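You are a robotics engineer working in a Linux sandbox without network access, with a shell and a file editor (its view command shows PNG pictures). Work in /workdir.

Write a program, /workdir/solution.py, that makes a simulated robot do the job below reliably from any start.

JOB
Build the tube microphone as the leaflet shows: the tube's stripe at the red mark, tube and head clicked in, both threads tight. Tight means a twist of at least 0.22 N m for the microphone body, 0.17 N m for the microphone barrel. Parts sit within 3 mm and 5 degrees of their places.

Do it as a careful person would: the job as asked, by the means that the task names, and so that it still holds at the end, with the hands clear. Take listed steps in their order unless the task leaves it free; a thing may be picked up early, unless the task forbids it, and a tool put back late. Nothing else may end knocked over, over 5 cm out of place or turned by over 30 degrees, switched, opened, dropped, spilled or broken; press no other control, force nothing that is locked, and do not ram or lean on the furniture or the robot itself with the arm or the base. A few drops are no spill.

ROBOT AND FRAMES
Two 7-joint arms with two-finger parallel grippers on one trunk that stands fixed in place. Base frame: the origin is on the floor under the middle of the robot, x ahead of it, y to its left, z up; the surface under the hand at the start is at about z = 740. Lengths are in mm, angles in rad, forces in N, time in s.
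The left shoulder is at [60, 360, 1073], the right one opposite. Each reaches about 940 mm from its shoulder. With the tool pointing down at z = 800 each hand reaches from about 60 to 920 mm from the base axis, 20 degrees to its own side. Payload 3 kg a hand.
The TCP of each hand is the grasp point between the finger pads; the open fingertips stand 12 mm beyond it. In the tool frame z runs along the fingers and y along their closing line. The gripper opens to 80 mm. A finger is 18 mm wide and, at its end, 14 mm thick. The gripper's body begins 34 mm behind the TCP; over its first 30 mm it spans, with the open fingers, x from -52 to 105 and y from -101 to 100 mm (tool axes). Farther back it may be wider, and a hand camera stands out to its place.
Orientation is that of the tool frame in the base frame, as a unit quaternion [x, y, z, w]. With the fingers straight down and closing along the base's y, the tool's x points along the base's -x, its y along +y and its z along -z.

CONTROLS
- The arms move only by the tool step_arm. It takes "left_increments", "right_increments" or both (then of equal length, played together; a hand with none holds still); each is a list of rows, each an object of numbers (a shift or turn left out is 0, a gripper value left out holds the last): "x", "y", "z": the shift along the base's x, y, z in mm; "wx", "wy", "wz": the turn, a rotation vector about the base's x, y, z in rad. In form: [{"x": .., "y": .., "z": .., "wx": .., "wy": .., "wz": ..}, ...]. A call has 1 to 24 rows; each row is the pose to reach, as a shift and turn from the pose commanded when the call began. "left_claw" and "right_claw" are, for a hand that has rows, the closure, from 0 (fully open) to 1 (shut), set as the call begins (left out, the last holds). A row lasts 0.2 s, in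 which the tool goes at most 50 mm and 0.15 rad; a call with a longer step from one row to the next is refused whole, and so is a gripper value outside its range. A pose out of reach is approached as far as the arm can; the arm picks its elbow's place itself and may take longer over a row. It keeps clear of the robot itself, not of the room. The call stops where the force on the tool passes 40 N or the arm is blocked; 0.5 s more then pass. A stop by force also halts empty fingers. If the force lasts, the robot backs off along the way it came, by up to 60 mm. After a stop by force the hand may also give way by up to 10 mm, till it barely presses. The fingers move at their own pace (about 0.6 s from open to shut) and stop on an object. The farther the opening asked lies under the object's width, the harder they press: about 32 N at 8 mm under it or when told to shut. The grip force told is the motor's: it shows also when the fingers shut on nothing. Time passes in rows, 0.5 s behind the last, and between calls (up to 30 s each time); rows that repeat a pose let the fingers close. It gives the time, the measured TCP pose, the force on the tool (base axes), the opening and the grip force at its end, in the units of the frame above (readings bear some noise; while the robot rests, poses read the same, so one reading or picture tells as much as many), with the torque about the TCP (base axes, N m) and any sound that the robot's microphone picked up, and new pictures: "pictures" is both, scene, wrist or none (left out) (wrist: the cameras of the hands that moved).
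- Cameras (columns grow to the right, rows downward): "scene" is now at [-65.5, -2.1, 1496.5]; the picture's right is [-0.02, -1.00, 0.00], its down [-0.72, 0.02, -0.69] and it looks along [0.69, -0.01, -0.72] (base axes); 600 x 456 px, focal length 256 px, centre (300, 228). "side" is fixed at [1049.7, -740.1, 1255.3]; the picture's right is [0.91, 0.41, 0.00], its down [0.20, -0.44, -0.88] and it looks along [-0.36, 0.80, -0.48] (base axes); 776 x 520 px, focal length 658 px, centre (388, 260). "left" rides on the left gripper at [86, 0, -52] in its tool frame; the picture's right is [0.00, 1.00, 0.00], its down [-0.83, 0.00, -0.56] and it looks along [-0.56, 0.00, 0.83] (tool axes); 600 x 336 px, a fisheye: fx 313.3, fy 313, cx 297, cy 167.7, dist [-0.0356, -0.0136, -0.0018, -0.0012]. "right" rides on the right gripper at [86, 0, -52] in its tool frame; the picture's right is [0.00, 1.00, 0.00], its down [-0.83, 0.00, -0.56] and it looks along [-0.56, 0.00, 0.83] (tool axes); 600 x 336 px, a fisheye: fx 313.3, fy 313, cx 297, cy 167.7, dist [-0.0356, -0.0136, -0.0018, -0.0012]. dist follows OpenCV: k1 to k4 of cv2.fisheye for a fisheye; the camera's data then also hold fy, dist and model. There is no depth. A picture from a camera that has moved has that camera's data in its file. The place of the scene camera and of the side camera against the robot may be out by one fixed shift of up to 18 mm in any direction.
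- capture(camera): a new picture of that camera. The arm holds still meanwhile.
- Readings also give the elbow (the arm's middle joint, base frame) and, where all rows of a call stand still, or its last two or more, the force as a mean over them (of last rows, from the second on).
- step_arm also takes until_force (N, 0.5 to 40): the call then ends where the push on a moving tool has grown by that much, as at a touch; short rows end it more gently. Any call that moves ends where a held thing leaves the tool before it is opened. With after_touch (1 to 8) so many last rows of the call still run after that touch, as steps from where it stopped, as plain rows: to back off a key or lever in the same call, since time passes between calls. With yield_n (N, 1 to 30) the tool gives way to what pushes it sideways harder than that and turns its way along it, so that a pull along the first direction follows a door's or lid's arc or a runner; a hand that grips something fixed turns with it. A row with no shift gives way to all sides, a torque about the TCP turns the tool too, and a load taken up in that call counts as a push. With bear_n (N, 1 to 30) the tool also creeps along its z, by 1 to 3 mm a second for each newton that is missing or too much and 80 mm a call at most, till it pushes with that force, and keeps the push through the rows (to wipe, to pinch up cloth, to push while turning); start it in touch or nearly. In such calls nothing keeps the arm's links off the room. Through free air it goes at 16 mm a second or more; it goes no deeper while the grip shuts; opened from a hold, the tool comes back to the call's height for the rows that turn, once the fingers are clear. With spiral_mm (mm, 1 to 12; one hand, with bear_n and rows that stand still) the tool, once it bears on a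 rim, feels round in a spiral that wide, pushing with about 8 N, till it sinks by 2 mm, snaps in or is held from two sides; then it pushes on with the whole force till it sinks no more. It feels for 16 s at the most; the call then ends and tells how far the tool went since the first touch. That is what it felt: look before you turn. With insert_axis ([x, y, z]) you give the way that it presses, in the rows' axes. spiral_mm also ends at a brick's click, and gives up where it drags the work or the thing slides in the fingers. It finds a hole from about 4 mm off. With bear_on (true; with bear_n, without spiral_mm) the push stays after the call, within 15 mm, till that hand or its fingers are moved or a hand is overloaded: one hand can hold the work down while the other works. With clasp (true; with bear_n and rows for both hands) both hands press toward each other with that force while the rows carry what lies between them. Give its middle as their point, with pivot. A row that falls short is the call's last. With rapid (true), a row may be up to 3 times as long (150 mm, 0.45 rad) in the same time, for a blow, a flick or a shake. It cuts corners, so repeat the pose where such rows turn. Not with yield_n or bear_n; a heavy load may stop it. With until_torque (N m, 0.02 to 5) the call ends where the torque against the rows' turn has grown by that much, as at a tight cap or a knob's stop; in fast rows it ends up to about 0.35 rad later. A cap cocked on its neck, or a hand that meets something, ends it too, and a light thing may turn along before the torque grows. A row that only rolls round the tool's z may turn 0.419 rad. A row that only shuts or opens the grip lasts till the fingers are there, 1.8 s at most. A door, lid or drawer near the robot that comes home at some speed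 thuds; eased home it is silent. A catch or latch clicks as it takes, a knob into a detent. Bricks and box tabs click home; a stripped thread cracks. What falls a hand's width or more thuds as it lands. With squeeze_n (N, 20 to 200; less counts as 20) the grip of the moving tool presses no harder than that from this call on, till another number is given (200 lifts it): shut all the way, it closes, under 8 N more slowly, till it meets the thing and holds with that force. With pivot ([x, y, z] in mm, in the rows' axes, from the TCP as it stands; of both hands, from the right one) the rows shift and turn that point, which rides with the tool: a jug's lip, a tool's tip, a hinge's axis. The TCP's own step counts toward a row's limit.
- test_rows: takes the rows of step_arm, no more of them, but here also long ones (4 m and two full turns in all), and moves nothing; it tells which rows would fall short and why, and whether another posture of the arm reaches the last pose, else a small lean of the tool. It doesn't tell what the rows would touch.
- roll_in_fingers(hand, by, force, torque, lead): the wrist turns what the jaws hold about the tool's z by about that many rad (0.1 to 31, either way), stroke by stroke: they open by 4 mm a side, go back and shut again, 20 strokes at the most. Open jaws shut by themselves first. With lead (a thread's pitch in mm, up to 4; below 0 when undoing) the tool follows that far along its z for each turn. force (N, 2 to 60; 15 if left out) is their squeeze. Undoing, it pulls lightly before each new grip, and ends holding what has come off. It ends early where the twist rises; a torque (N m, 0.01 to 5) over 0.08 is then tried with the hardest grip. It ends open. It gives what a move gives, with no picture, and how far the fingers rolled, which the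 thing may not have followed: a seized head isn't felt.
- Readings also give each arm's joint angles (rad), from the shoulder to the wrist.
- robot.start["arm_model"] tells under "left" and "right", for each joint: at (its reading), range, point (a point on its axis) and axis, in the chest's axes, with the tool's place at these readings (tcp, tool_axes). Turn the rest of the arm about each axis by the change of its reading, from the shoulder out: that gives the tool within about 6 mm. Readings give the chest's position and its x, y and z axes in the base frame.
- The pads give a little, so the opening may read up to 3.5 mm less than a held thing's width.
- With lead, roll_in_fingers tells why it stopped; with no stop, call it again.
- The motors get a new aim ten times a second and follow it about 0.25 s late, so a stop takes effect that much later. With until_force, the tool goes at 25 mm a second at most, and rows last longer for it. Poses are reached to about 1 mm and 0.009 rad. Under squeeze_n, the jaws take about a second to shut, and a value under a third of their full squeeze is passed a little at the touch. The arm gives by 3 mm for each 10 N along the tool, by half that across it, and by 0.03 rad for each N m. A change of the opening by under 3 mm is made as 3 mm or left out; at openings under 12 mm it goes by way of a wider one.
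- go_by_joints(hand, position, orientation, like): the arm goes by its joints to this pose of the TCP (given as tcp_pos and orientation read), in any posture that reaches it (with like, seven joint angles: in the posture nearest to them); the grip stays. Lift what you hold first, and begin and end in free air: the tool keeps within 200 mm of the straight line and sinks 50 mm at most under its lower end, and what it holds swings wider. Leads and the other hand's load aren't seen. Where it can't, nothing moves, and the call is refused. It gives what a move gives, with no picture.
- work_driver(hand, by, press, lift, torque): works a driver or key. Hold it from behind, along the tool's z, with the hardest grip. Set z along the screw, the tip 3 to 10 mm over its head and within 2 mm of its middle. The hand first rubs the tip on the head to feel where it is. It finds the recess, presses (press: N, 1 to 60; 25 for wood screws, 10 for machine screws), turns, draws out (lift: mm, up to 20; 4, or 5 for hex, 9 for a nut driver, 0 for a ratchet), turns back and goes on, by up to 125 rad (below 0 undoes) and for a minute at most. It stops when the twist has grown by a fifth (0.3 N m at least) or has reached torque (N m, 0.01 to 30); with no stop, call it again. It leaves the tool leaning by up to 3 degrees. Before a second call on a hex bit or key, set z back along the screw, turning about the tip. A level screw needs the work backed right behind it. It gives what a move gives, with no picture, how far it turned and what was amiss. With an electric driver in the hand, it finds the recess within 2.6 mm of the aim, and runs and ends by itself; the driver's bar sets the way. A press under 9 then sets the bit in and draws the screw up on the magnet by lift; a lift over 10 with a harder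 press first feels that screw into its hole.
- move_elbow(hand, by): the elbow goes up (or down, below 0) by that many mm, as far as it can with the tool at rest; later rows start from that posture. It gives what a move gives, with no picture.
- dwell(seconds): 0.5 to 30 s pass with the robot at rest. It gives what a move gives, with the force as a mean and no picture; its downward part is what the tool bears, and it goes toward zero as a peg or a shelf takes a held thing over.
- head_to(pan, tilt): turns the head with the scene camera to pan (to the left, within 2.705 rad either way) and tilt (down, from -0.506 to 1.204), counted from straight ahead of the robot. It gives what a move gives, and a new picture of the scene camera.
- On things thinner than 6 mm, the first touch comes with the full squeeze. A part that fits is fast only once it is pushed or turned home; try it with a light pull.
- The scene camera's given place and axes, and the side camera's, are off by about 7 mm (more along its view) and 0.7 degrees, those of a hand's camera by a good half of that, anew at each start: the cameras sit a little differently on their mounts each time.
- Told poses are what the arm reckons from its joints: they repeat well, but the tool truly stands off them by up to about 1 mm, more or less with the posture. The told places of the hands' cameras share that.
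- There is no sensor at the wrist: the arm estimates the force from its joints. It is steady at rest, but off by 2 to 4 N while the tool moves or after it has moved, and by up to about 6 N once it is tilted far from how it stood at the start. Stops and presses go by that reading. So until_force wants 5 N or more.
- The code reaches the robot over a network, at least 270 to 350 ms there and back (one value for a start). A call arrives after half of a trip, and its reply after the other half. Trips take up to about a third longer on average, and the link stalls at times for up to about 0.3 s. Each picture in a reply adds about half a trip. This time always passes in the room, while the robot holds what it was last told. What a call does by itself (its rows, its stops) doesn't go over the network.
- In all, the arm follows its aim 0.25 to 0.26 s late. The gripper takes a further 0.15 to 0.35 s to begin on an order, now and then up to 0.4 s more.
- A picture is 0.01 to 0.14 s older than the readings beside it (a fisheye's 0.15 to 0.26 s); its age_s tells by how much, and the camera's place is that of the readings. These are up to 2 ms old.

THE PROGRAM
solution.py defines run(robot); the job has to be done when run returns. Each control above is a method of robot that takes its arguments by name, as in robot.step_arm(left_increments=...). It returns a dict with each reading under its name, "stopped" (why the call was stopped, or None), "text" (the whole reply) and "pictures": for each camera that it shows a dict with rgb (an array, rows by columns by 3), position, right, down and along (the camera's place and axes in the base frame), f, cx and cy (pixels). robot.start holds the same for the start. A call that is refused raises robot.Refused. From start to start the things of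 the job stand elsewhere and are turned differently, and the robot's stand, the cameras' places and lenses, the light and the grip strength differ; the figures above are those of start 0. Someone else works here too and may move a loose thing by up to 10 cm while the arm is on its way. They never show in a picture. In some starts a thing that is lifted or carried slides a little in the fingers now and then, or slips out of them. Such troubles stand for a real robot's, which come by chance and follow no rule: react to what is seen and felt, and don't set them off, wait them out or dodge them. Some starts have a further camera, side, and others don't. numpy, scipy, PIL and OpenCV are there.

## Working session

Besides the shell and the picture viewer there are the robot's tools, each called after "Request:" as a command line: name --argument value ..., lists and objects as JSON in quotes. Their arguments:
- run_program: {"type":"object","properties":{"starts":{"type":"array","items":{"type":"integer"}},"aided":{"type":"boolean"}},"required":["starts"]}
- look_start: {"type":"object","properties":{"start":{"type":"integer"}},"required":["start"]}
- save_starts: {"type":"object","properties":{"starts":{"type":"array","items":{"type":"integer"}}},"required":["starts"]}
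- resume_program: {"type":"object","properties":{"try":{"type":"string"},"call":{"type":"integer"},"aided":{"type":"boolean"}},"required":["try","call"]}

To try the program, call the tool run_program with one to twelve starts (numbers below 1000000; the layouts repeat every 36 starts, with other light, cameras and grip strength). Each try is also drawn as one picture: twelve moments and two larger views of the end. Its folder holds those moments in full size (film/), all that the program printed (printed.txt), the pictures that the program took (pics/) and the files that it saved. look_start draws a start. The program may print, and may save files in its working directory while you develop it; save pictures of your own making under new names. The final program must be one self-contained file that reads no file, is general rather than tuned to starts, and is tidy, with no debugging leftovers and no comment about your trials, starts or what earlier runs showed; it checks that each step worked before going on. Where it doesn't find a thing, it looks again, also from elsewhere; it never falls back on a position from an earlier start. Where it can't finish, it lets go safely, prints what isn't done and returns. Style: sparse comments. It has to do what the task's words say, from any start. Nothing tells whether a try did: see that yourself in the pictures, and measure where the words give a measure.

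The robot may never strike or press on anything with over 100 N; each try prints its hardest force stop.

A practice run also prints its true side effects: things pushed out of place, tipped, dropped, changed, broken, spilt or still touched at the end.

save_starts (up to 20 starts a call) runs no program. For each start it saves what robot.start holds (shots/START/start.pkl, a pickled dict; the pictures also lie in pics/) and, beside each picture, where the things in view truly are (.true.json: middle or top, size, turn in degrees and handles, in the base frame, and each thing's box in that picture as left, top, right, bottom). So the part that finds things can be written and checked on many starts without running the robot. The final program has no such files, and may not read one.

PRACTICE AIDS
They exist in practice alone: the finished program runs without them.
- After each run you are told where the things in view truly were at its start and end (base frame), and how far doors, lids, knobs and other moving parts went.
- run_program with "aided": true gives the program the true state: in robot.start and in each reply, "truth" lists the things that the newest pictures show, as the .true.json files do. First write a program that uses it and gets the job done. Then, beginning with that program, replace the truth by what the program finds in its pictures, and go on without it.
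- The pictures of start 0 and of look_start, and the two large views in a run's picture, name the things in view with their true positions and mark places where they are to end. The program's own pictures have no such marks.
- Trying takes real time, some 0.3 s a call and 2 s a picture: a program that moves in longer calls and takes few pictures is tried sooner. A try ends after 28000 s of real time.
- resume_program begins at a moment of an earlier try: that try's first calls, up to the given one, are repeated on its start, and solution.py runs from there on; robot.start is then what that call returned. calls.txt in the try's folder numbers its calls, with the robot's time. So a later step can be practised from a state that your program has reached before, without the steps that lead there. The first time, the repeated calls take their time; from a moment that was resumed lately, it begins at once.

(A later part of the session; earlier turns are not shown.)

```bash
cd /workdir/dev; cat k_build.py z_debug.py
```

```text
# ---------------------------------------------------------------- building

# How far above its seat a part may stand once it has entered, before it is pushed or screwed home.
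ENTERED = {"washer": 4, "body": 8.5, "tube": 5.5, "ring": 34, "barrel": 9, "head": 8, "shield": 4}
CLICKS = ("tube", "head")
# Where the fingertips can press on a part: its top, and their opening.
TOPS = {"washer": (14, 20), "tube": (58, 0), "ring": (12, 31), "head": (24.6, 0), "shield": (220, 0)}
TWIST = {"body": 0.35, "barrel": 0.27}
DEGREES = np.radians(np.arange(360))
AROUND = np.c_[np.cos(DEGREES), np.sin(DEGREES), 0 * DEGREES]


def peak(profile):
    """Angle and height of the highest narrow peak in a profile round a circle."""
    best = sum(np.roll(profile, k) for k in range(-3, 4)).argmax()
    near = np.arange(-12, 13)
    values = np.roll(profile, -best)[near]
    weights = np.maximum(values - values.max() / 2, 1e-9)
    return np.radians(best + weights @ near / weights.sum()), values.max()


def base_profile(view, T):
    """Paleness round the tube's base, where it faces the camera."""
    points = put(T, 16.4 * AROUND[:, None] + np.linspace(3, 13, 11)[:, None] * Z)
    facing = (unit(view.eye - points[:, 5]) * (AROUND @ T[:3, :3].T)).sum(1) > 0.4
    pale = np.percentile(sample(view.logs, view.project(points))[..., 1:].mean(-1), 25, axis=1)
    return np.ma.array(pale - np.median(pale[facing]), mask=~facing)


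def stripe_in(profiles):
    """A glint stays put while the tube turns, so the stripe is what all pictures agree on."""
    profiles = np.ma.array(profiles)
    return peak((profiles.min(0) + np.ma.median(profiles, 0)).filled(0) / 2)


class Builder(Planner):
    def __init__(self, robot):
        super().__init__(robot)
        self.built = ["foot"]

    def sight_work(self, view, others=()):
        """Moves what is built to where the picture shows it."""
        foot = self.things["foot"]
        work = Group(*[Placed(inv(foot) @ self.things[name], solid) for name in self.built for solid in SHAPES[name].solids])
        T, share = fit(work, foot, [view], (3, 3, 0.3, 1e-4, 1e-4, 0.02), others=[*others, *self.known(*self.built)])
        if share < 0.3:
            raise FootMoved("the foot isn't where it was")
        for name in self.built:
            self.things[name] = T @ inv(foot) @ self.things[name]

    def set_on(self, hand):
        """Lines the held part up over its seat, and lowers it till it has entered."""
        name, grip = self.held[hand]
        entry = SEATS[name][2]
        yaws = {"tube": (0,), "shield": (0, np.pi)}.get(name, YAWS)
        goal = lambda yaw, lift: moved(self.seat(name) @ spin(Z, yaw) @ inv(self.held[hand][1]), lift * Z)
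        self.park(OTHER[hand])
        paths = [[goal(yaw, lift) for lift in (entry + 30, entry, 0)] for yaw in yaws]
        scores, postures = self.plan(hand, paths, self.widths[hand] + PLAY, skip=(name,))
        if scores.max() == -np.inf:
            raise Trouble(f"the {hand} arm can't set the {name} on")
        best = np.argmax(scores - (name in THREADS) * 0.1 * abs(postures[:, 6] - self.arms[hand].middle))
        yaw = yaws[best]
        self.travel(hand, postures[best])
        for lift in (entry + 12, entry + 5, entry + 5):
            view = self.look(hand)
            self.check_load(hand, view)
            self.sight_work(view, [(view.tool @ self.held[hand][1], SHAPES[name])])
            self.glide(hand, goal(yaw, lift), 40)
        # Pinched, the ring is oval and would jam on the glass. Let go on the tube's top, it slides down by itself.
        self.step(hand, goal(yaw, 30 if name == "ring" else -2), 15, until_force=7)
        if self.height(hand) > ENTERED[name] and name != "ring":
            self.step(hand, self.at[hand], rest=2, bear_n=10, spiral_mm=3, insert_axis=[0, 0, -1])
        if self.height(hand) > ENTERED[name] or name == "barrel" and not self.snapped:
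            self.glide(hand, goal(yaw, entry + 20), 30)
            raise Trouble(f"the {name} doesn't go on")

    def height(self, hand):
        """How far the held part is above its seat."""
        name, grip = self.held[hand]
        return (self.told(hand) @ grip)[2, 3] - self.seat(name)[2, 3]

    def click_in(self, hand, name):
        for force in (26, 38):
            if not self.snapped:
                self.step(hand, moved(self.at[hand], -(ENTERED[name] + 0.3 * force) * Z), 4, until_force=force)
        if not self.snapped:
            self.glide(hand, moved(self.at[hand], 35 * Z), 30)
            raise Trouble(f"the {name} doesn't click in")

    def tamp(self, name):
        """Presses a part that has entered home with the fingertips. Tells which hand did it."""
        top, opening = TOPS[name]
        goal = lambda yaw, lift: self.seat(name) @ grasp(top + 12 + lift, yaw)
        paths = [[goal(yaw, lift) for lift in (ENTERED[name] + 50, 3)] for yaw in YAWS]
        hand = max(self.empty_hands(), key=lambda hand: self.plan(hand, paths, opening, skip=(OTHER[hand], name))[0].max())
        self.park(OTHER[hand])
        self.jaws(hand, opening)
        yaw = YAWS[self.go(hand, paths, skip=(name,))]
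        self.sight_work(self.look(hand))
        self.glide(hand, goal(yaw, ENTERED[name] + 8))
        self.step(hand, goal(yaw, -5), 15, until_force=10)
        if name in CLICKS:
            self.click_in(hand, name)
        self.glide(hand, goal(yaw, 50))
        self.jaws(hand, 80)
        return hand

    def twist(self, hand):
        """Turns the tool on a little, and gives the torque about it."""
        self.step(hand, self.at[hand] @ spin(Z, 0.028), rest=1)
        return self.reading[f"{hand}_moment"][2]

    def tighten(self, hand, width):
        """Tells whether a twist well over the one asked for was reached. Single readings are too noisy for that."""
        arm = self.arms[hand]
        self.glide(hand, self.at[hand] @ spin(Z, min(arm.side * (self.joints(hand)[6] - arm.middle) + 1.2, 0)))
        idle, twists = np.mean([self.twist(hand) for _ in range(5)]), [0] * 6
        self.jaws(hand, 0)
        tight = False
        while not tight and len(twists) < 46:
            twists.append(self.twist(hand) - idle)
            tight = twists[-1] > 0.7 or min(twists[-2:]) > 0.43 or np.mean(twists[-6:]) > 0.36
        self.jaws(hand, width + PLAY)
        return tight

    def screw_on(self, hand):
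        name, grip = self.held.pop(hand)
        self.things[name] = rolled_like(self.seat(name), self.at[hand] @ grip)
        for turns in (2.5, 2.5, 1, 1, 1):
            stopped = self.call("roll_in_fingers", hand=hand, by=2 * np.pi * turns, force=15, torque=TWIST[name], lead=1.5)["stopped"]
            self.at[hand] = self.told(hand)
            if (stopped or turns == 1) and self.tighten(hand, self.widths[hand]):
                return
        self.let_go(hand)
        raise Trouble(f"the {name} doesn't get tight")

    def roll_wrist(self, hand, angle):
        goal = np.r_[self.joints(hand)[:6], angle]
        if self.clearance(hand, line(self.joints(hand), goal, 0.1), self.opening(hand), self.held[hand]).min() < 0:
            raise Trouble(f"there is no room to turn the {hand} wrist")
        self.swing(hand, goal)

    def inspect(self, hand):
        """Turns the held part before the other hand's camera, to learn its tilt and where the tube's stripe is."""
        if gap(*self.at.values()) > 200:
            self.face(hand)
        arm, (name, grip), now = self.arms[hand], self.held[hand], self.joints(hand)[6]
        rolls = np.linspace(arm.low[6] + 0.15, arm.high[6] - 0.15, 9)
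        rolls = rolls if now < arm.middle else rolls[::-1]
        tilts, weights, profiles = [], [], []
        for roll in rolls if name == "tube" else [now + np.pi / 2 * np.sign(arm.middle - now)]:
            self.roll_wrist(hand, roll)
            view, T = self.watch(hand)
            tilts.append(rotvec((inv(self.at[hand]) @ T @ inv(grip))[:3, :3])[1])
            weights.append((self.at[hand][:3, 1] @ view.tool[:3, 2]) ** 2)
            profiles.append(base_profile(view, T))
        grip = spin(Y, np.average(tilts, weights=weights)) @ grip
        if name == "tube":
            angle, strength = stripe_in(profiles)
            if strength < 0.25:
                raise Trouble("the tube's stripe isn't to be seen")
            grip = grip @ spin(Z, angle)
        self.held[hand] = name, grip

    def find_mark(self, view):
        """Sets the built body's x through its red mark."""
        T, others = self.things["body"], self.known("body")
        T, _ = fit(SHAPES["body"], T, [view], (2, 2, 1, 1e-4, 1e-4, 1e-4), others=others)
        points = put(T, AROUND[:, None] * np.linspace(13, 18, 6)[:, None] + 48 * Z)
        redness = (sample(view.logs, view.project(points)) @ (1, -1, 0)).mean(1)
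        angle, strength = peak(redness - np.median(redness))
        if strength < 0.2:
            raise Trouble("the body's red mark isn't to be seen")
        self.things["body"], _ = fit(SHAPES["body"], T @ spin(Z, angle), [view], (1, 1, 0.5, 1e-4, 1e-4, 0.03),
                                     others=others)

    def stands_at(self, name, view, spread, doubt):
        """How far above its seat the picture shows a part that isn't held; infinite if it isn't there."""
        self.sight_work(view)
        seat = rolled_like(self.seat(name), self.things.get(name, UPRIGHT)) if name in ROUND else self.seat(name)
        T, share = fit(SHAPES[name], seat, [view], (1, 1, spread, 0.01, 0.01, 1e-4), others=self.known(name))
        return T[2, 3] - seat[2, 3] if self.note(name, T, share, doubt) else np.inf

    def fit_new(self, name):
        """Brings a part from the table to its seat. Tells which hand did it."""
        hand = self.take(name, self.users(name))
        if name in SIDE_GRIP and name in ROUND:
            self.inspect(hand)
        self.set_on(hand)
        if name in THREADS:
            self.screw_on(hand)
        elif name in CLICKS:
            self.click_in(hand, name)
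        elif name != "ring":
            self.step(hand, moved(self.at[hand], -8 * Z), 8, until_force=10)
        self.let_go(hand)
        return hand

    def fit_again(self, name):
        """Drives home a part that has entered its seat. Tells which hand did it."""
        if name not in THREADS:
            return self.tamp(name)
        choice = self.best_grasp(name, HANDS)
        if not choice or not self.pick(name, choice):
            raise Trouble(f"no hand can take hold of the {name} again")
        self.screw_on(choice.hand)
        self.let_go(choice.hand)
        return choice.hand

    def add(self, name):
        """Takes one step of the leaflet, from wherever the part is by now."""
        if name == "barrel" and not self.snapped:  # the tube was heard to come out
            self.empty()
            self.tamp("tube")
        entered = name in self.things and gap(self.things[name], self.seat(name)) < ENTERED[name]
        view = self.look(self.fit_again(name) if entered else self.fit_new(name))
        if self.stands_at(name, view, 4, 0.25) > 4.5:
            raise Trouble(f"the {name} doesn't sit in its place")
        if name == "body":
            self.find_mark(view)
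        if name == "barrel":
            self.snapped = False  # from here on the sounds are the head's
        if name == "shield" and not self.snapped:
            self.tamp("head")
        self.built.append(name)

    def find_work(self):
        on_foot = {part: inv(self.things["foot"]) @ self.things[part] for part in self.built}
        last = self.things["foot"]
        self.find(["foot"])
        foot = self.things.setdefault("foot", last)
        self.things.update({part: foot @ T for part, T in on_foot.items()})

    def on_seat(self, name):
        view = self.peer(put(self.seat(name), END_GRIP[name][0] * Z), 70)
        return self.stands_at(name, view, SEATS[name][2] / 3 + 2, 0.25 if name == "washer" else 0.45) < np.inf

    def regroup(self, name, doubt_foot):
        """Finds out where things are after a step that failed."""
        last = [*self.at.values(), *([self.things[name]] if name in self.things else [])]
        by_seat = name in SEATS and min(np.hypot(*(T - self.seat(name))[:2, 3]) for T in last) < 40
        for hand in self.empty_hands():
            path = backed(self.at[hand], 0, 50)
            if self.at[hand][2, 3] < TABLE + 150 and self.plan(hand, [path[1:]], self.opening(hand), from_here=True)[0][0] > -np.inf:
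                self.glide(hand, path[1])
        if doubt_foot:
            self.find_work()
        if self.held or by_seat and self.on_seat(name):
            return
        self.find(["rack", "shield"] if name == "shield" else [part for part in LOOSE if part not in self.built])
        if "tube" not in self.built:
            self.study_tube()
        if name not in self.things and not by_seat:
            self.on_seat(name)

    def persist(self, name, action):
        trouble = None
        for attempt in range(8):
            try:
                if trouble:
                    self.regroup(name, name == "foot" or isinstance(trouble, FootMoved) or attempt == 3)
                return action()
            except Trouble as caught:
                trouble = caught
                print(f"Trouble with the {name}: {trouble}.")
        raise Trouble(f"the {name} couldn't be put in place")

    def build(self):
        self.survey()
        self.persist("foot", self.place_foot)
        for name in SEATS:
            self.persist(name, lambda: self.add(name))

    def withdraw(self):
        self.empty()
        for hand in HANDS:
            self.park(hand)


def run(robot):
    job = Builder(robot)
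    for action in (job.build, job.withdraw):
        try:
            action()
        except Trouble as trouble:
            print(f"Stopped: {trouble}.")
    missing = [name for name in SEATS if name not in job.built]
    print(f"Not fitted: {', '.join(missing)}." if missing else "The microphone is built.")


# ================================================================ DEBUG (dev only)
import pickle, time, re, copy
np.set_printoptions(precision=2, suppress=True, linewidth=200)
DBG = dict(n=0, views=[], log=None, truth={}, t0=time.time())
def dlog(*a):
    if DBG['log'] is None: DBG['log'] = open('log.txt', 'w')
    print(f"[{DBG['n']}]", *a, file=DBG['log'], flush=True)
_call = Rig.call
def _dcall(self, control, **k):
    r = _call(self, control, **k)
    DBG['n'] += 1
    hand = k.get('hand') or k.get('camera') or ('left' if 'left_increments' in k else 'right')
    opts = {a: (round(b, 2) if isinstance(b, float) else b) for a, b in k.items() if not a.endswith('increments') and a not in ('position', 'like', 'orientation', 'hand', 'camera')}
    rows = k.get(hand + '_increments')
    way = np.array([rows[-1].get(c, 0) for c in ('x', 'y', 'z', 'wx', 'wy', 'wz')]) if rows else ''
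    extra = [l for l in r['text'].split('\n') if not re.match(r'(left_|right_|time_s|chest|head pan)', l)] if control != 'capture' else []
    g = self.reading
    if not DBG.get('quiet') or r['stopped']: dlog(f"t{g['time_s']:.0f}", control, hand, way, opts, '->', np.array(g[hand + '_tcp_pos']), 'F', np.array(g[hand + '_ft_force']), 'M', np.array(g[hand + '_moment']), 'w', g[hand + '_grip_width'], g[hand + '_finger_force'], re.sub(r"\w+ joints allow[^]]*]|the commanded pose.*|stops so far: \d+, the hardest at \d+ N", '', ' '.join(extra)))
    for t in r.get('truth', ()):
        DBG['truth'][t['name']] = t
    return r
Rig.call = _dcall
_look = Rig.look
def _dlook(self, hand):
    v = _look(self, hand)
    v.n, v.fits = DBG['n'], []
    DBG['views'].append(dict(n=v.n, hand=hand, picture=v.picture, mount=v.mount, opening=v.opening, cast=v.cast, fits=v.fits,
                             things=dict(self.things), held=dict(self.held), at=dict(self.at), truth=dict(DBG['truth'])))
    return v
Rig.look = _dlook
_fit = fit
def fit(shape, T, views, freedom, frame=None, others=()):
    R, share = _fit(shape, T, views, freedom, frame, others)
    axes = np.eye(3) if frame is None else frame[:3, :3]
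    if len(views) == 1 and hasattr(views[0], 'fits'):
        name = next((n for n, s in SHAPES.items() if s is shape), 'group')
        v = views[0]
        v.fits.append((name, R, share, v.project(put(R, visible_outline(v, shape, R, others)[0])), __import__('sys')._getframe(1).f_code.co_name))
        if v.fits[-1][-1] != 'settle':
            dlog('   fit', name, v.fits[-1][-1], f'{share:.2f}', 'at', R[:3, 3], 'moved', (R[:3, 3] - T[:3, 3]) @ axes, np.degrees(rotvec(R[:3, :3] @ T[:3, :3].T) @ axes))
    return R, share
def _wrap(cls, name, show=lambda self, r, a: ''):
    f = getattr(cls, name)
    def g(self, *a, **k):
        r = f(self, *a, **k)
        dlog('  ', name, *[x for x in a if isinstance(x, str)], show(self, r, a))
        return r
    setattr(cls, name, g)
_P = lambda T: f"{T[:3, 3]} hd {np.degrees(bearing(T[:, 2 if T[2, 2] < .99 else 0])):.0f} tilt {np.degrees(np.arccos(np.clip(T[2, 2], -1, 1))):.0f}"
_wrap(Search, 'best', lambda s, r, a: f'{s.name} q {r[1]:.2f} {_P(r[0])}')
_wrap(Scout, 'spot', lambda s, r, a: f'{r} {_P(s.things[a[0]])}')
_wrap(Hands, 'choose', lambda s, r, a: r and f'{r.hand} w{r.grasp.width} cost {r.grasp.cost:.2f}')
_stripe = stripe_in
def stripe_in(p):
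    r = _stripe(p); dlog('   stripe', np.degrees(r[0]).round(1), round(r[1], 2), [(round(np.degrees(a)), round(float(b), 2)) for a, b in (peak(x.filled(0)) for x in p)]); return r
def TR(name):
    t = DBG['truth'].get({'foot':'microphone foot','washer':'shock washer','ring':'tube damper ring','body':'microphone body','tube':'microphone tube','barrel':'microphone barrel','head':'capsule head','shield':'pop shield'}[name])
    return t and f"TRUE {name} {t['centre']} yaw {t['yaw']} tilt {t['tilt']} z {t['foot_top_z']}"
def checkpoint(job, tag):
    dlog('CHECKPOINT', tag)
    pickle.dump({k: v for k, v in job.__dict__.items() if k not in ('robot', 'reading', 'fences')} | dict(n=DBG['n'], fence_ends=[b.ends for b in job.fences], reading={k: v for k, v in job.reading.items() if k != 'pictures'}, arms=None, model={k: job.reading.get(k) for k in ('arm_model', 'chest position')}), open(f'cp_{DBG["n"]}_{tag}.pkl', 'wb'))
def restore(robot, cls, blob):
    import base64
    st = pickle.loads(base64.b64decode(blob))
    robot.start.update({k: v for k, v in st['model'].items() if k not in robot.start})
    job = cls(robot); DBG['n'] = st.pop('n')
    job.fences = [Box(*e) for e in st.pop('fence_ends')]
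    for k in ('arms', 'model', 'reading'): st.pop(k)
    job.__dict__.update(st)
    return job
def dump():
    for d in DBG['views']:
        d['picture'] = dict(d['picture'])
        d['picture']['rgb'] = cv2.imencode('.png', d['picture']['rgb'])[1]
    pickle.dump(DBG['views'], open('views.pkl', 'wb'))
    print('calls', DBG['n'], 'real', round(time.time() - DBG['t0']))

_wrap(Builder, 'height', lambda s, r, a: f'{s.held[a[0]][0]} {r:.1f}')
_wrap(Builder, 'stands_at', lambda s, r, a: f'{r:.1f} {TR(a[0])}')
_wrap(Planner, 'foot_move', lambda s, r, a: r and f'{_P(s.things["foot"])} -> {_P(r[0])} {r[1].hand} {r[1].grasp.cost:.2f}')
_wrap(Hands, 'put_down'); _wrap(Hands, 'hand_over')
_tw = Builder.twist
def _twist(self, hand):
    DBG['quiet'] = True; r = _tw(self, hand); DBG['quiet'] = False; DBG.setdefault('tw', []).append(r); return r
Builder.twist = _twist
_wrap(Builder, 'tighten', lambda s, r, a: f"{r} {DBG.pop('tw')}")
_persist = Builder.persist
def _dpersist(self, name, action):
    checkpoint(self, name); _persist(self, name, action); dlog('DONE', name)
Builder.persist = _dpersist
_print = print
def print(*a, **k):
    if 'file' not in k: dlog('PRINT', *a); _print(f"[{DBG['n']}]", *a)
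    else: _print(*a, **k)
```

```bash
cd /workdir/dev; cat Tload.py; echo ------; cat sv.py; echo -----; cat mock.py; echo ----; cat main_r.py main_x.py lg.sh all.sh ED.py; ls ../runs; nproc
```

```text
exec(open('sv.py').read().split("if __name__")[0])
import time
out=[]
def counts(shape,T,v):
    misfit,weight,*_=edge_terms(v,shape,T,T,2,())
    return int(((abs(misfit)<1)*(weight>0.1)).sum()),len(misfit)
for run in sys.argv[2:]:
    V=load(run)
    for n,v in V.items():
        kinds={f[4] for f in v.fits}
        if not v.held or not kinds & {'<genexpr>','watch'}: continue
        if 'watch' in kinds and n%3 and '148' not in run: continue
        holder=next(iter(v.held)); name,grip=v.held[holder]; tool=v.at[holder]
        own=holder==v.hand
        if not own: v.blockers.append((tool,hand_solid(25)))
        free=(3,.2,3,1e-4,1e-4,1e-4) if own else (2,2,2,1e-4,.03,1e-4)
        T,share=fit(SHAPES[name],tool@grip,[v],free,tool)
        alts=[fit(SHAPES[name],tool@spin(Y,a)@grip,[v],(4,.3 if own else 2,4,1e-4,.08,1e-4),tool)[0] for a in np.arange(-1.2,1.21,.2)]
        tl=lambda R: np.degrees(rotvec((inv(tool)@R@inv(grip))[:3,:3])[1])
        out.append((run[-3:],n,name,'own' if own else 'watch','end' if grip[2,2]<-.7 else 'side',[(tl(R),*counts(SHAPES[name],R,v),np.linalg.norm((inv(tool)@R@inv(grip))[:3,3])) for R in [T]+alts]))
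pickle.dump(out,open(sys.argv[1],'wb'))
------
"""sv.py run_dir n1 n2 ... : show logged views with fits. n:x0,y0,x1,y1 crops"""
exec(open('/workdir/dev/dv.py').read())
def load(run):
    run=sorted(glob.glob(f'/workdir/runs/*{run}'))[-1]; out={}
    for d in pickle.load(open(run+'/views.pkl','rb')):
        d['picture']['rgb']=cv2.imdecode(d['picture']['rgb'],1)
        v=View(d['picture'],d['mount']); v.tool=v.told@inv(CAMERA); v.blockers=[(v.tool,hand_solid(d['opening']))]
        v.__dict__.update({k:d[k] for k in('n','hand','opening','cast','fits','things','held','at','truth')}); out[d['n']]=v
    return out
def show(v,box=None,s=1,fits=True,gamma=0.7):
    im=(255*(v.picture['rgb'][...,::-1]/255)**gamma).astype('uint8')
    x0,y0,x1,y1=box or (0,0,*v.size)
    im=cv2.resize(im[y0:y1,x0:x1],None,fx=s,fy=s,interpolation=cv2.INTER_CUBIC)
    last={}
    for f in v.fits if fits else ():
        k=f[0],f[4]
        if f[4]!='settle' or k not in last or f[2]>last[k][2]: last[k]=f
    for i,f in enumerate(last.values()):
        for u in f[3]: cv2.circle(im,tuple(int(k) for k in ((u-(x0,y0)+.5)*s-.5)*16),10,[(0,255,255),(255,0,255),(255,255,0)][i%3],-1,cv2.LINE_AA,4)
    return im
if __name__=='__main__':
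    os.system('rm -f /tmp/a.png')
    ims=[];lab=[];box=None;s=1;cols=2;fits=True
    for a in sys.argv[1:]:
        if a.startswith('r'): V=load('start'+a[1:] if '_' not in a else a[1:])
        elif a.startswith('b'): box=tuple(map(int,a[1:].split(','))) if a[1:] else None
        elif a.startswith('s'): s=float(a[1:])
        elif a.startswith('c'): cols=int(a[1:])
        elif a=='n': fits=not fits
        else: ims.append(show(V[int(a)],box,s,fits)); lab.append(a)
    mont(ims,cols,labels=lab)
-----
"""mock.py starts... : runs the whole flow kinematically with perfect sight"""
exec(open('/workdir/dev/off.py').read().split("if __name__")[0]); exec(open('/workdir/dev/top.py').read())
import traceback
class Mock(Builder):
    def call(self,control,**k):
        self.ncalls+=1; g=self.reading; stopped=None
        hand=k.get('hand') or ('left' if 'left_increments' in k else 'right'); arm=self.arms[hand]; q=self.joints(hand)
        if control=='go_by_joints': q=np.array(k['like'])
        elif control=='step_arm':
            T=arm.tool(q)
            for r in k[hand+'_increments']:
                G=pose(T[:3,3]+[r['x'],r['y'],r['z']],turn([r['wx'],r['wy'],r['wz']])@T[:3,:3])
                Q,ok=arm.solve(G,q,20)
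                if not ok[0] or arm.ease(Q)[0]<-0.01 : self.notes.append(f'short {sys._getframe(2).f_code.co_name}/{sys._getframe(3).f_code.co_name}'); break
                q=Q[0]
            if hand+'_claw' in k:
                want=80*(1-k[hand+'_claw']); fr=sys._getframe(3)
                g[hand+'_grip_width']=fr.f_locals['width']-1.5 if fr.f_code.co_name=='close_in' else want
            if 'until_force' in k and k['until_force']>20: self.snapped=True
        elif control=='roll_in_fingers': stopped='twist'
        T=arm.tool(q); g[hand+'_joint angles']=q; g[hand+'_tcp_pos']=T[:3,3]; g[hand+'_orientation']=Rotation.from_matrix(T[:3,:3]).as_quat()
        return dict(stopped=stopped,text='')
    def look(self,hand):
        class V: tool=self.at[hand]
        return V
    def sight(self,hand,name):
        T=self.things[name]
        if name=='foot': self.things[name]=shift(*T[:2,3],TABLE)@spin(Z,bearing(T[:,0]))
        return True
    def check_load(self,hand,view=None): pass
    def sight_work(self,*a): pass
    def watch(self,h): return None,self.at[h]@self.held[h][1]
    def survey(self):
        for hand in HANDS:
            self.call('go_by_joints',hand=hand,like=self.joints(hand)); self.at[hand]=self.told(hand)
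            self.glide(hand, moved(self.at[hand], max(1110 - self.at[hand][2, 3], 0) * Z))
        self.overview(STATIONS[0]); self.study_tube()
    def overview(self,st):
        self.casts=dict.fromkeys(HANDS,0); return super().overview(st)
    def spot(self,*a): return True
    def find(self,names): pass
    def tighten(self,hand,w): return True
    def inspect(self,hand):
        if gap(*self.at.values())>200: self.face(hand)
        name,grip=self.held[hand]; arm=self.arms[hand]; now=self.joints(hand)[6]
        rolls=np.linspace(arm.low[6]+.15,arm.high[6]-.15,9); rolls=rolls if now<arm.middle else rolls[::-1]
        for roll in rolls if name=='tube' else [now+np.pi/2*np.sign(arm.middle-now)]: self.roll_wrist(hand,roll)
        if name=='tube': self.held[hand]=name,grip@spin(Z,RNG.uniform(0,6.3))
    def find_mark(self,v): pass
    def stands_at(self,name,view,spread,doubt):
        if sys._getframe(1).f_code.co_name=='on_seat': return np.inf
        self.things[name]=self.seat(name); return 0
    def put_down(self,hand,users=None):
        n=self.held[hand][0]; self.notes.append('fetch '+n); super().put_down(hand,users)
    def carry_foot(self,hand,site): self.notes.append('foot'); super().carry_foot(hand,site)
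    def persist(self,name,action):
        k={'body':2,'shield':0,'barrel':1}.get(name)
        if os.environ.get('DROP') and k is not None:
            was=self.things.pop(name)[:2,3]
            while True:
                T=shift(*(was+RNG.normal(0,70,2)),TABLE)@spin(Z,RNG.uniform(0,6.3))@RESTS[name][k]
                if self.room(put(T,BULK[name][:,:3])).min()>10: break
            self.things[name]=T; self.notes.append(f'[{name} {T[:2,3].round()} {np.degrees(bearing(T[:,2])):.0f}]')
        try: action()
        except Trouble as e:
            self.notes.append(f'!!{name}: {e}'); cv2.imwrite(f'/tmp/top{self.s:02d}{name}.png',top(self,(),0.4,f'{self.s} {name}'))
            pickle.dump({k:v for k,v in self.__dict__.items() if k not in('robot','arms')},open(f'/tmp/fail{self.s}{name}.pkl','wb'))
            self.held={}
            if name!='foot': self.things[name]=self.seat(name); self.built.append(name)
def mock(s):
    w=world(s); j=Mock(w.robot); j.things=w.things; j.ncalls=0; j.notes=[]; j.s=s
    for n,p in MISSING.get(s,{}).items(): j.things[n]=p
    return j
MISSING={}
RNG=np.random.default_rng([int(os.environ.get('SEED',0)),int(sys.argv[1]) if len(sys.argv)>1 else 0])
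if __name__=='__main__':
  for s in map(int,sys.argv[1:]):
    t0=time.time(); j=mock(s); j.notes+=['no '+n for n in SEATS if n not in j.things]
    try: j.build(); j.withdraw()
    except Exception: j.notes.append(traceback.format_exc(-3))
    print(f'{s:2d}',round(time.time()-t0),j.ncalls,' | '.join(j.notes),flush=True)
----
def run(robot):
    job = restore(robot, Builder, BLOB)
    self = job
    try:
        hand = job.take("ring", job.users("ring"))
        name, grip = self.held[hand]
        entry = SEATS[name][2]
        goal = lambda yaw, lift: moved(self.seat(name) @ spin(Z, yaw) @ inv(self.held[hand][1]), lift * Z)
        self.park(OTHER[hand])
        paths = [[goal(yaw, lift) for lift in (entry + 30, entry, 0)] for yaw in YAWS]
        scores, postures = self.plan(hand, paths, self.widths[hand] + PLAY, skip=(name,))
        best = np.argmax(scores); yaw = YAWS[best]
        self.travel(hand, postures[best])
        for lift in (entry + 12, entry + 5, entry + 5):
            view = self.look(hand)
            self.check_load(hand, view)
            self.sight_work(view, [(view.tool @ self.held[hand][1], SHAPES[name])])
            self.glide(hand, goal(yaw, lift), 40)
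        self.step(hand, goal(yaw, 30), 15, until_force=7)
        self.look(hand); print(TR("ring"), TR("tube"))
        G = goal(yaw, 0)
        self.open_up(hand)
        self.look(hand); print(TR("ring"), TR("tube"))
        self.glide(hand, moved(G, 50 * Z))
        self.look(hand); print(TR("ring"), TR("tube"))
        self.jaws(hand, 31)
        self.step(hand, moved(G, 8 * Z), 15, until_force=12)
        self.look(hand); print(TR("ring"), TR("tube"))
        self.glide(hand, moved(G, 70 * Z))
        self.look(hand); print(TR("ring"), TR("tube"))
    finally:
        dump()
def run(robot):
    import base64
    st = pickle.loads(base64.b64decode(BLOB)); robot.start.update({k: v for k, v in st['model'].items() if k not in robot.start})
    job = Builder(robot); hand = 'left'
    def say(tag):
        r = job.reading; T = job.told(hand)
        print(tag, T[:3, 3].round(1), 'z', np.degrees(T[:2, 2]).round(2), 'y', T[:2, 1].round(2), 'F', r[hand + '_ft_force'], 'M', r[hand + '_moment'], 'w', r[hand + '_grip_width'], 'q', np.array(r[hand + '_joint angles']))
    def tr():
        job.look(hand); print(TR('foot'), TR('body'))
    say('start'); tr()
    for _ in range(5): job.twist(hand)
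    say('idle')
    job.jaws(hand, 0); say('shut'); tr()
    job.jaws(hand, 68); say('open')
    T = job.told(hand)
    job.glide(hand, rolled_like(shift(*T[:3, 3]) @ DOWN, T)); say('upright')
    job.jaws(hand, 0); say('shut'); tr()
    job.step(hand, job.at[hand], rest=4, yield_n=4); job.at[hand] = job.told(hand); say('yield'); tr()
    for _ in range(12): job.twist(hand); say('tw')
    tr()
#!/bin/bash
# lg.sh run [from] [to] : short log
d=$(ls -d /workdir/runs/*$1 | tail -1)
awk -F'[][]' -v a=${2:-0} -v b=${3:-99999} '$2>=a && $2<=b' $d/log.txt | grep -v "go_by_joints.*[0-9] *$" | grep -v "step_arm.*{} ->.*[0-9] *$" | grep -v "capture" | sed -E 's/ M \[[^]]*\]//; s/\[0\. 0\. 0\. 0\. 0\. 0\.\] //; s/the force on the tool changed by as much as was asked/felt/; s/ +/ /g' | cut -c1-${W:-330}
#!/bin/bash
# all.sh script [starts...]
f=$1; shift; L=("$@"); [ ${#L[@]} = 0 ] && L=($(seq 0 35))
printf '%s\n' "${L[@]}" | OMP_NUM_THREADS=1 OPENBLAS_NUM_THREADS=1 xargs -P2 -n2 python3 $f | sort -n -s
def sub(path, old, new):
    s=open(path).read()
    assert s.count(old)==1, (path, old, s.count(old))
    open(path,'w').write(s.replace(old,new))
def span(path, a, b, new):
    s=open(path).read(); i=s.index(a); j=s.index(b,i) if b else len(s)
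    open(path,'w').write(s[:i]+new+s[j:])
002_start1
004_start12
005_start12
006_start12
007_start12
008_start36
008_start37
008_start41
008_start48
009_start42
009_start43
009_start47
009_start49
009_start53
009_start61
010_start83
010_start97
011_start83
012_start83
013_start83
014_start83
015_start83
016_start83
017_start83
018_start83
019_start83
020_start108
020_start109
020_start110
020_start111
020_start112
020_start113
021_start113
022_start144
022_start145
022_start147
022_start148
022_start150
022_start151
022_start152
022_start153
023_start150
024_start145
025_start145
026_start145
027_start145
028_start145
029_start145
030_start145
2
```

```bash
cd /workdir/dev; for s in 144 145 147 148 150 151 152 153; do echo == $s; grep -E "tighten|roll_in_fingers" ../runs/022_start$s/log.txt | sed -E 's/ +/ /g' | cut -c1-520; done
```

```text
== 144
[190] t449 roll_in_fingers right {'by': 15.71, 'force': 15, 'torque': 0.35, 'lead': 1.5} -> [707.9 -3.7 795. ] F [-0.7 -0.8 -0.7] M [ 0.04 -0.17 0. ] w 66.0 0.1 fingers rolled: 15.708 strokes: 7
[191] t497 roll_in_fingers right {'by': 15.71, 'force': 15, 'torque': 0.35, 'lead': 1.5} -> [707.6 -4.2 793.8] F [-0.2 -0.6 -0.3] M [ 0.16 -0.19 0. ] w 66.2 0.0 fingers rolled: 9.582 strokes: 6 stopped: the twist at the wrist rose to the torque asked for
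[202] tighten right True [-0.02, 0.04, -0.05, -0.02, 0.0, 0.28, 0.5, 0.49]
[352] t861 roll_in_fingers left {'by': 15.71, 'force': 15, 'torque': 0.27, 'lead': 1.5} -> [707.8 -3.5 876.3] F [-0.3 0.5 0.4] M [-0.03 -0.08 0.07] w 65.1 0.1 fingers rolled: 15.708 strokes: 7
[353] t886 roll_in_fingers left {'by': 15.71, 'force': 15, 'torque': 0.27, 'lead': 1.5} -> [707.9 -3.6 876.1] F [-0.5 -0.4 0.5] M [ 0. -0.09 -0.04] w 65.1 0.0 fingers rolled: 2.845 strokes: 4 stopped: the twist at the wrist rose to the torque asked for
[367] tighten left True [0.03, 0.14, 0.11, 0.06, -0.03, 0.36, 0.33, 0.31, 0.31, 0.5, 0.76]
== 145
[160] t388 roll_in_fingers left {'by': 15.71, 'force': 15, 'torque': 0.35, 'lead': 1.5} -> [711.7 -24.9 794.4] F [-0.9 -0.4 0.7] M [-0.2 0. 0.25] w 65.5 0.1 fingers rolled: 15.708 strokes: 7
[161] t437 roll_in_fingers left {'by': 15.71, 'force': 15, 'torque': 0.35, 'lead': 1.5} -> [711.6 -26. 792.8] F [-0.9 -0.5 -0.9] M [ 0.05 -0.09 0.16] w 65.9 0.0 fingers rolled: 9.146 strokes: 6 stopped: the twist at the wrist rose to the torque asked for
[209] tighten left False [0.16, 0.15, 0.12, 0.11, 0.18, -0.14, 0.08, -0.07, 0.28, 0.14, 0.0, 0.46, 0.4, 0.04, 0.47, 0.36, 0.07, 0.02, 0.45, 0.12, 0.39, 0.4, 0.44, 0.03, 0.19, 0.29, 0.56, 0.3, 0.31, 0.27, 0.17, 0.27, 0.29, 0.13, 0.2, 0.27, 0.05, 0.29, 0.08, 0.4, 0.11, 0.65, 0.15, 0.18, 0.14]
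[210] t510 roll_in_fingers left {'by': 6.28, 'force': 15, 'torque': 0.35, 'lead': 1.5} -> [711.5 -24.8 792.2] F [-1.2 -0.5 1.8] M [-0.18 -0.19 0.18] w 65.9 0.0 fingers rolled: 0.017 strokes: 2 stopped: the twist at the wrist rose to the torque asked for
[220] tighten left True [0.22, 0.03, 0.1, 0.27, 0.21, 0.76, 0.64]
[259] t606 roll_in_fingers right {'by': 15.71, 'force': 15, 'torque': 0.35, 'lead': 1.5} -> [711.8 -25.4 792.5] F [-0.9 2. 0.3] M [-0.13 0.13 -0.02] w 65.5 0.0 fingers rolled: 0.017 strokes: 2 stopped: the twist at the wrist rose to the torque asked for
[269] tighten right True [-0.12, -0.11, -0.11, -0.13, -0.18, 0.51, 0.31]
[520] t1145 roll_in_fingers left {'by': 15.71, 'force': 15, 'torque': 0.27, 'lead': 1.5} -> [709.2 -24.8 876.3] F [-0.4 0.1 0.8] M [-0.3 -0.01 0. ] w 65.1 0.0 fingers rolled: 15.708 strokes: 7
[521] t1171 roll_in_fingers left {'by': 15.71, 'force': 15, 'torque': 0.27, 'lead': 1.5} -> [709. -25.3 875.6] F [ 0.2 0.8 -0.1] M [-0.25 0.11 0.2 ] w 64.8 0.1 fingers rolled: 2.862 strokes: 4 stopped: the twist at the wrist rose to the torque asked for
[535] tighten left True [0.19, 0.04, 0.12, 0.19, 0.01, 0.38, 0.45, 0.5, 0.41, 0.41, 1.13]
== 147
[166] t394 roll_in_fingers right {'by': 15.71, 'force': 15, 'torque': 0.35, 'lead': 1.5} -> [ 569.4 -119.7 796.9] F [-0.9 -0.4 0.2] M [-0.2 0.06 0.01] w 65.8 0.0 fingers rolled: 15.708 strokes: 6
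[167] t453 roll_in_fingers right {'by': 15.71, 'force': 15, 'torque': 0.35, 'lead': 1.5} -> [ 569.5 -119.1 795.7] F [0. 0.2 0.3] M [-0.09 0.07 -0.06] w 66.5 0.1 fingers rolled: 9.652 strokes: 6 stopped: the twist at the wrist rose to the torque asked for
[178] tighten right True [-0.15, 0.1, 0.04, 0.01, 0.06, 0.34, 0.55, 0.5]
[314] t752 roll_in_fingers right {'by': 15.71, 'force': 15, 'torque': 0.27, 'lead': 1.5} -> [ 568.9 -119.5 877.4] F [0.1 0.7 0.5] M [-0.09 0.12 -0.18] w 65.0 0.1 fingers rolled: 15.708 strokes: 6
[315] t778 roll_in_fingers right {'by': 15.71, 'force': 15, 'torque': 0.27, 'lead': 1.5} -> [ 568.6 -119.4 876.9] F [-0.1 0.5 -0.6] M [-0.09 -0.08 -0.16] w 64.8 0.0 fingers rolled: 2.356 strokes: 3 stopped: the twist at the wrist rose to the torque asked for
[334] tighten right True [0.02, -0.02, -0.07, -0.2, -0.17, 0.0, -0.01, 0.08, 0.14, 0.08, 0.23, 0.22, 0.18, 0.29, 0.55, 0.66]
== 148
[99] t260 roll_in_fingers right {'by': 15.71, 'force': 15, 'torque': 0.35, 'lead': 1.5} -> [703.9 -27.3 797.7] F [ 0.6 1.5 -0.3] M [0.09 0.06 0.17] w 65.9 0.1 fingers rolled: 15.708 strokes: 7
[100] t312 roll_in_fingers right {'by': 15.71, 'force': 15, 'torque': 0.35, 'lead': 1.5} -> [703.6 -27.1 796.7] F [ 1.4 1. -0.8] M [-0.06 0.34 0.08] w 66.4 0.0 fingers rolled: 9.582 strokes: 6 stopped: the twist at the wrist rose to the torque asked for
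[110] tighten right True [0.16, 0.03, 0.02, -0.01, 0.05, 0.75, 0.78]
[382] t856 roll_in_fingers left {'by': 15.71, 'force': 15, 'torque': 0.27, 'lead': 1.5} -> [703.4 -26.1 875.7] F [ 0.7 0.2 -0.7] M [-0.27 -0.02 0.07] w 65.1 0.1 fingers rolled: 15.708 strokes: 7
[383] t882 roll_in_fingers left {'by': 15.71, 'force': 15, 'torque': 0.27, 'lead': 1.5} -> [703.3 -26. 875.7] F [ 1. 0.1 -0.4] M [-0.35 -0.02 0.01] w 65.1 0.1 fingers rolled: 2.862 strokes: 4 stopped: the twist at the wrist rose to the torque asked for
[396] tighten left True [-0.09, -0.01, 0.11, 0.1, -0.01, 0.23, 0.25, 0.37, 0.59, 0.65]
== 150
[85] t233 roll_in_fingers left {'by': 15.71, 'force': 15, 'torque': 0.35, 'lead': 1.5} -> [644.9 70.3 795.6] F [ 0.8 0. -0.4] M [-0.04 0.03 -0.01] w 66.0 0.1 fingers rolled: 15.708 strokes: 7
[86] t283 roll_in_fingers left {'by': 15.71, 'force': 15, 'torque': 0.35, 'lead': 1.5} -> [644.6 70.3 794.5] F [ 0.3 -0.4 -0.6] M [ 0.14 -0.07 0.12] w 65.6 0.1 fingers rolled: 9.739 strokes: 6 stopped: the twist at the wrist rose to the torque asked for
[98] tighten left True [0.14, 0.22, 0.1, 0.08, 0.17, 0.56, 0.55, 0.78, 0.81]
[263] t640 roll_in_fingers right {'by': 15.71, 'force': 15, 'torque': 0.27, 'lead': 1.5} -> [643.5 70.7 877. ] F [-0.1 2. 0.9] M [-0.21 -0.16 -0.06] w 64.8 0.0 fingers rolled: 15.708 strokes: 7
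[264] t666 roll_in_fingers right {'by': 15.71, 'force': 15, 'torque': 0.27, 'lead': 1.5} -> [643.4 70.5 876.8] F [-0.8 2.4 2.6] M [-0.18 -0.04 0. ] w 65.2 0.1 fingers rolled: 2.862 strokes: 4 stopped: the twist at the wrist rose to the torque asked for
[279] tighten right True [-0.02, 0.02, 0.0, -0.04, 0.04, 0.29, 0.22, 0.13, 0.25, 0.17, 0.46, 0.55]
== 151
[76] t216 roll_in_fingers left {'by': 15.71, 'force': 15, 'torque': 0.35, 'lead': 1.5} -> [624. -38.9 795.3] F [ 1.3 0.5 -1. ] M [-0.18 0.09 0. ] w 65.8 0.0 fingers rolled: 15.708 strokes: 7
[77] t265 roll_in_fingers left {'by': 15.71, 'force': 15, 'torque': 0.35, 'lead': 1.5} -> [623.4 -38.4 792.8] F [ 1.4 -0.1 -1.5] M [ 0.01 -0.04 0.18] w 66.1 0.0 fingers rolled: 9.32 strokes: 6 stopped: the twist at the wrist rose to the torque asked for
[94] tighten left True [0.16, 0.07, 0.09, 0.04, 0.04, 0.28, 0.37, 0.41, 0.08, -0.07, 0.54, 0.26, 0.65, 0.57]
[259] t649 roll_in_fingers left {'by': 15.71, 'force': 15, 'torque': 0.27, 'lead': 1.5} -> [623.3 -37.7 877.3] F [ 1.6 1.1 -1.3] M [-0.21 0.04 -0.07] w 66.1 0.2 fingers rolled: 15.708 strokes: 6
[260] t674 roll_in_fingers left {'by': 15.71, 'force': 15, 'torque': 0.27, 'lead': 1.5} -> [623.3 -37.9 876.3] F [ 1.6 -0.6 -1.5] M [-0.08 -0.05 -0.11] w 65.0 0.1 fingers rolled: 2.356 strokes: 3 stopped: the twist at the wrist rose to the torque asked for
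[275] tighten left True [0.0, -0.02, -0.05, -0.08, -0.1, 0.08, 0.15, 0.15, 0.25, 0.34, 0.46, 0.64]
== 152
[74] t220 roll_in_fingers right {'by': 15.71, 'force': 15, 'torque': 0.35, 'lead': 1.5} -> [ 531. -140.5 795.8] F [-1.7 -0.5 -1.8] M [-0.06 -0.12 0.1 ] w 65.5 0.1 fingers rolled: 15.708 strokes: 6
[75] t268 roll_in_fingers right {'by': 15.71, 'force': 15, 'torque': 0.35, 'lead': 1.5} -> [ 530.5 -140.6 793.3] F [-0.6 -0.4 -1.4] M [-0.06 0.03 0.13] w 65.7 0.0 fingers rolled: 8.762 strokes: 5 stopped: the twist at the wrist rose to the torque asked for
[105] tighten right True [0.13, 0.24, 0.23, 0.23, 0.15, 0.31, 0.18, 0.15, 0.3, 0.5, 0.45, 0.52, 0.17, 0.24, 0.45, 0.38, 0.52, 0.4, 0.63, 0.22, 0.39, 0.58, 0.74, 0.53, 0.61, 0.4, 0.54]
[144] t384 roll_in_fingers right {'by': 15.71, 'force': 15, 'torque': 0.35, 'lead': 1.5} -> [ 526.8 -139.1 794.3] F [-2.8 1.1 -3.6] M [-0.03 -0.22 0.06] w 66.3 0.0 fingers rolled: 0.209 strokes: 2 stopped: the twist at the wrist rose to the torque asked for
[154] tighten right True [0.13, 0.09, 0.14, 0.13, 0.19, 0.63, 0.67]
[460] t1007 roll_in_fingers left {'by': 15.71, 'force': 15, 'torque': 0.27, 'lead': 1.5} -> [ 527.6 -140.1 877.2] F [-0.4 2.2 -0.1] M [-0.25 -0.02 -0.12] w 65.0 0.0 fingers rolled: 15.708 strokes: 7
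[461] t1032 roll_in_fingers left {'by': 15.71, 'force': 15, 'torque': 0.27, 'lead': 1.5} -> [ 527.6 -139.9 877. ] F [ 0.2 1.7 -0.6] M [-0.24 0. -0.04] w 65.0 0.1 fingers rolled: 3.019 strokes: 4 stopped: the twist at the wrist rose to the torque asked for
[475] tighten left True [-0.11, -0.06, -0.08, -0.06, -0.12, 0.24, 0.24, 0.28, 0.17, 0.24, 0.53]
== 153
```

```bash
cd /workdir/dev; cat ../runs/030_start145/printed.txt | cut -c1-260; ls ../runs/030_start145 ../runs/022_start145
```

```text
[0] start [711.7 -25.8 792.8] z [-0.5  0.1] y [0.97 0.24] F [-0.9, -0.5, -0.9] M [0.05, -0.09, 0.16] w 65.9 q [ 0.42  1.04  0.17  1.17 -0.18  0.95 -0.72]
[1] TRUE foot [686.0, -9.0, 762.0] yaw 148.0 tilt 0 z [740.0, 785.0] TRUE body [711.0, -25.0, 797.0] yaw -52.0 tilt 0 z [773.0, 821.0]
[6] idle [711.  -24.5 793.1] z [-0.49  0.14] y [0.99 0.11] F [-0.8, -0.6, 0.6] M [-0.14, -0.09, 0.08] w 65.9 q [ 0.41  1.04  0.19  1.18 -0.2   0.95 -0.84]
[7] shut [710.9 -24.5 793. ] z [-0.41  0.06] y [0.99 0.11] F [-1.2, -0.5, 0.5] M [-0.51, -1.37, 0.15] w 51.8 q [ 0.41  1.04  0.19  1.18 -0.2   0.95 -0.84]
[8] TRUE foot [686.0, -9.0, 762.0] yaw 148.0 tilt 0 z [740.0, 785.0] TRUE body [711.0, -25.0, 797.0] yaw -52.0 tilt 0 z [773.0, 821.0]
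[9] open [710.7 -24.6 793.2] z [-0.81 -0.04] y [0.99 0.1 ] F [-2.0, -0.9, -0.1] M [-0.21, -0.07, 0.04] w 67.7 q [ 0.41  1.05  0.19  1.17 -0.2   0.96 -0.85]
[10] upright [710.4 -24.7 793. ] z [-0.25  0.07] y [0.99 0.1 ] F [-2.3, 0.2, -0.2] M [-0.23, -0.2, 0.07] w 67.7 q [ 0.41  1.04  0.19  1.18 -0.2   0.94 -0.84]
[11] shut [710.4 -24.6 793.1] z [-0.25  0.07] y [0.99 0.1 ] F [-1.8, -1.2, -0.3] M [-0.32, -1.44, 0.27] w 51.8 q [ 0.41  1.04  0.19  1.18 -0.2   0.94 -0.84]
[12] TRUE foot [686.0, -9.0, 762.0] yaw 148.0 tilt 0 z [740.0, 785.0] TRUE body [711.0, -25.0, 797.0] yaw -53.0 tilt 0 z [773.0, 821.0]
[13] yield [710.3 -24.5 792.9] z [-0.25  0.07] y [1.   0.09] F [-2.6, -0.8, 3.0] M [-0.02, 1.14, 0.02] w 51.8 q [ 0.41  1.04  0.19  1.18 -0.21  0.94 -0.85]
[14] TRUE foot [685.0, -9.0, 762.0] yaw 148.0 tilt 0 z [740.0, 785.0] TRUE body [711.0, -25.0, 797.0] yaw -53.0 tilt 0 z [773.0, 821.0]
[15] tw [710.5 -24.8 792.7] z [-0.41  0.23] y [1.   0.07] F [-6.5, 0.8, 1.2] M [-0.32, -1.63, 0.22] w 51.8 q [ 0.4   1.04  0.2   1.18 -0.21  0.95 -0.88]
[16] tw [710.5 -24.7 792.5] z [-0.33  0.16] y [1.   0.04] F [-2.1, -0.6, 3.2] M [-0.02, 1.23, 0.15] w 51.8 q [ 0.4   1.04  0.2   1.18 -0.21  0.94 -0.9 ]
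[17] tw [710.5 -24.9 792.2] z [-0.49  0.16] y [1.   0.01] F [-8.7, 1.5, 1.9] M [-0.32, -1.42, 0.25] w 51.8 q [ 0.4   1.05  0.21  1.18 -0.22  0.95 -0.93]
[18] tw [710.5 -24.9 792. ] z [-0.4   0.08] y [ 1.   -0.01] F [-4.5, 0.3, 3.1] M [0.08, 1.28, -0.07] w 51.8 q [ 0.39  1.04  0.21  1.18 -0.22  0.94 -0.95]
[19] tw [710.8 -24.7 791.8] z [-0.4   0.25] y [ 1.   -0.04] F [-5.0, 1.8, 0.0] M [0.23, 0.28, 0.06] w 51.8 q [ 0.39  1.05  0.21  1.18 -0.23  0.95 -0.97]
[20] tw [710.6 -24.4 791.7] z [-0.48  0.18] y [ 1.   -0.07] F [0.4, -1.1, 1.1] M [0.29, 1.05, 0.05] w 51.8 q [ 0.39  1.05  0.22  1.18 -0.23  0.95 -1.  ]
[21] tw [710.8 -24.6 791.7] z [-0.39  0.26] y [ 1.   -0.09] F [-4.7, 1.7, 1.4] M [-0.4, -1.61, 0.48] w 51.8 q [ 0.39  1.05  0.22  1.18 -0.24  0.95 -1.02]
[22] tw [710.5 -24.5 791.6] z [-0.24  0.1 ] y [ 0.99 -0.12] F [-0.3, -1.5, 2.8] M [0.34, 1.15, 0.3] w 51.8 q [ 0.38  1.04  0.23  1.19 -0.25  0.94 -1.05]
[23] tw [710.8 -24.6 791.5] z [-0.09 -0.07] y [ 0.99 -0.15] F [-3.9, 1.5, 1.3] M [-0.68, -1.39, 0.38] w 51.8 q [ 0.38  1.05  0.23  1.19 -0.25  0.94 -1.07]
[24] tw [710.4 -24.6 791.4] z [-0.25 -0.06] y [ 0.98 -0.18] F [-3.4, 1.4, 3.3] M [0.34, 0.94, -0.02] w 52.2 q [ 0.37  1.05  0.24  1.19 -0.26  0.94 -1.1 ]
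[25] tw [710.4 -24.3 791.4] z [-0.25 -0.06] y [ 0.98 -0.21] F [-3.9, 2.0, 2.1] M [0.15, 1.27, 0.1] w 52.2 q [ 0.37  1.05  0.24  1.19 -0.26  0.94 -1.13]
[26] tw [710.6 -24.6 791.2] z [-0.16  0.02] y [ 0.97 -0.23] F [-1.8, 1.0, -2.9] M [-0.73, -1.43, 0.28] w 52.2 q [ 0.37  1.05  0.25  1.18 -0.27  0.94 -1.15]
[27] TRUE foot [687.0, -6.0, 763.0] yaw 143.0 tilt 0 z [740.0, 785.0] TRUE body [711.0, -24.0, 797.0] yaw -67.0 tilt 0 z [773.0, 821.0]
../runs/022_start145:
calls.txt
cp_105_washer.pkl
cp_135_body.pkl
cp_271_tube.pkl
cp_29_foot.pkl
cp_337_ring.pkl
cp_472_barrel.pkl
cp_537_head.pkl
cp_586_shield.pkl
film
film.png
log.txt
pics
printed.txt
solution.py
views.pkl

../runs/030_start145:
calls.txt
film
film.png
log.txt
pics
printed.txt
solution.py
```

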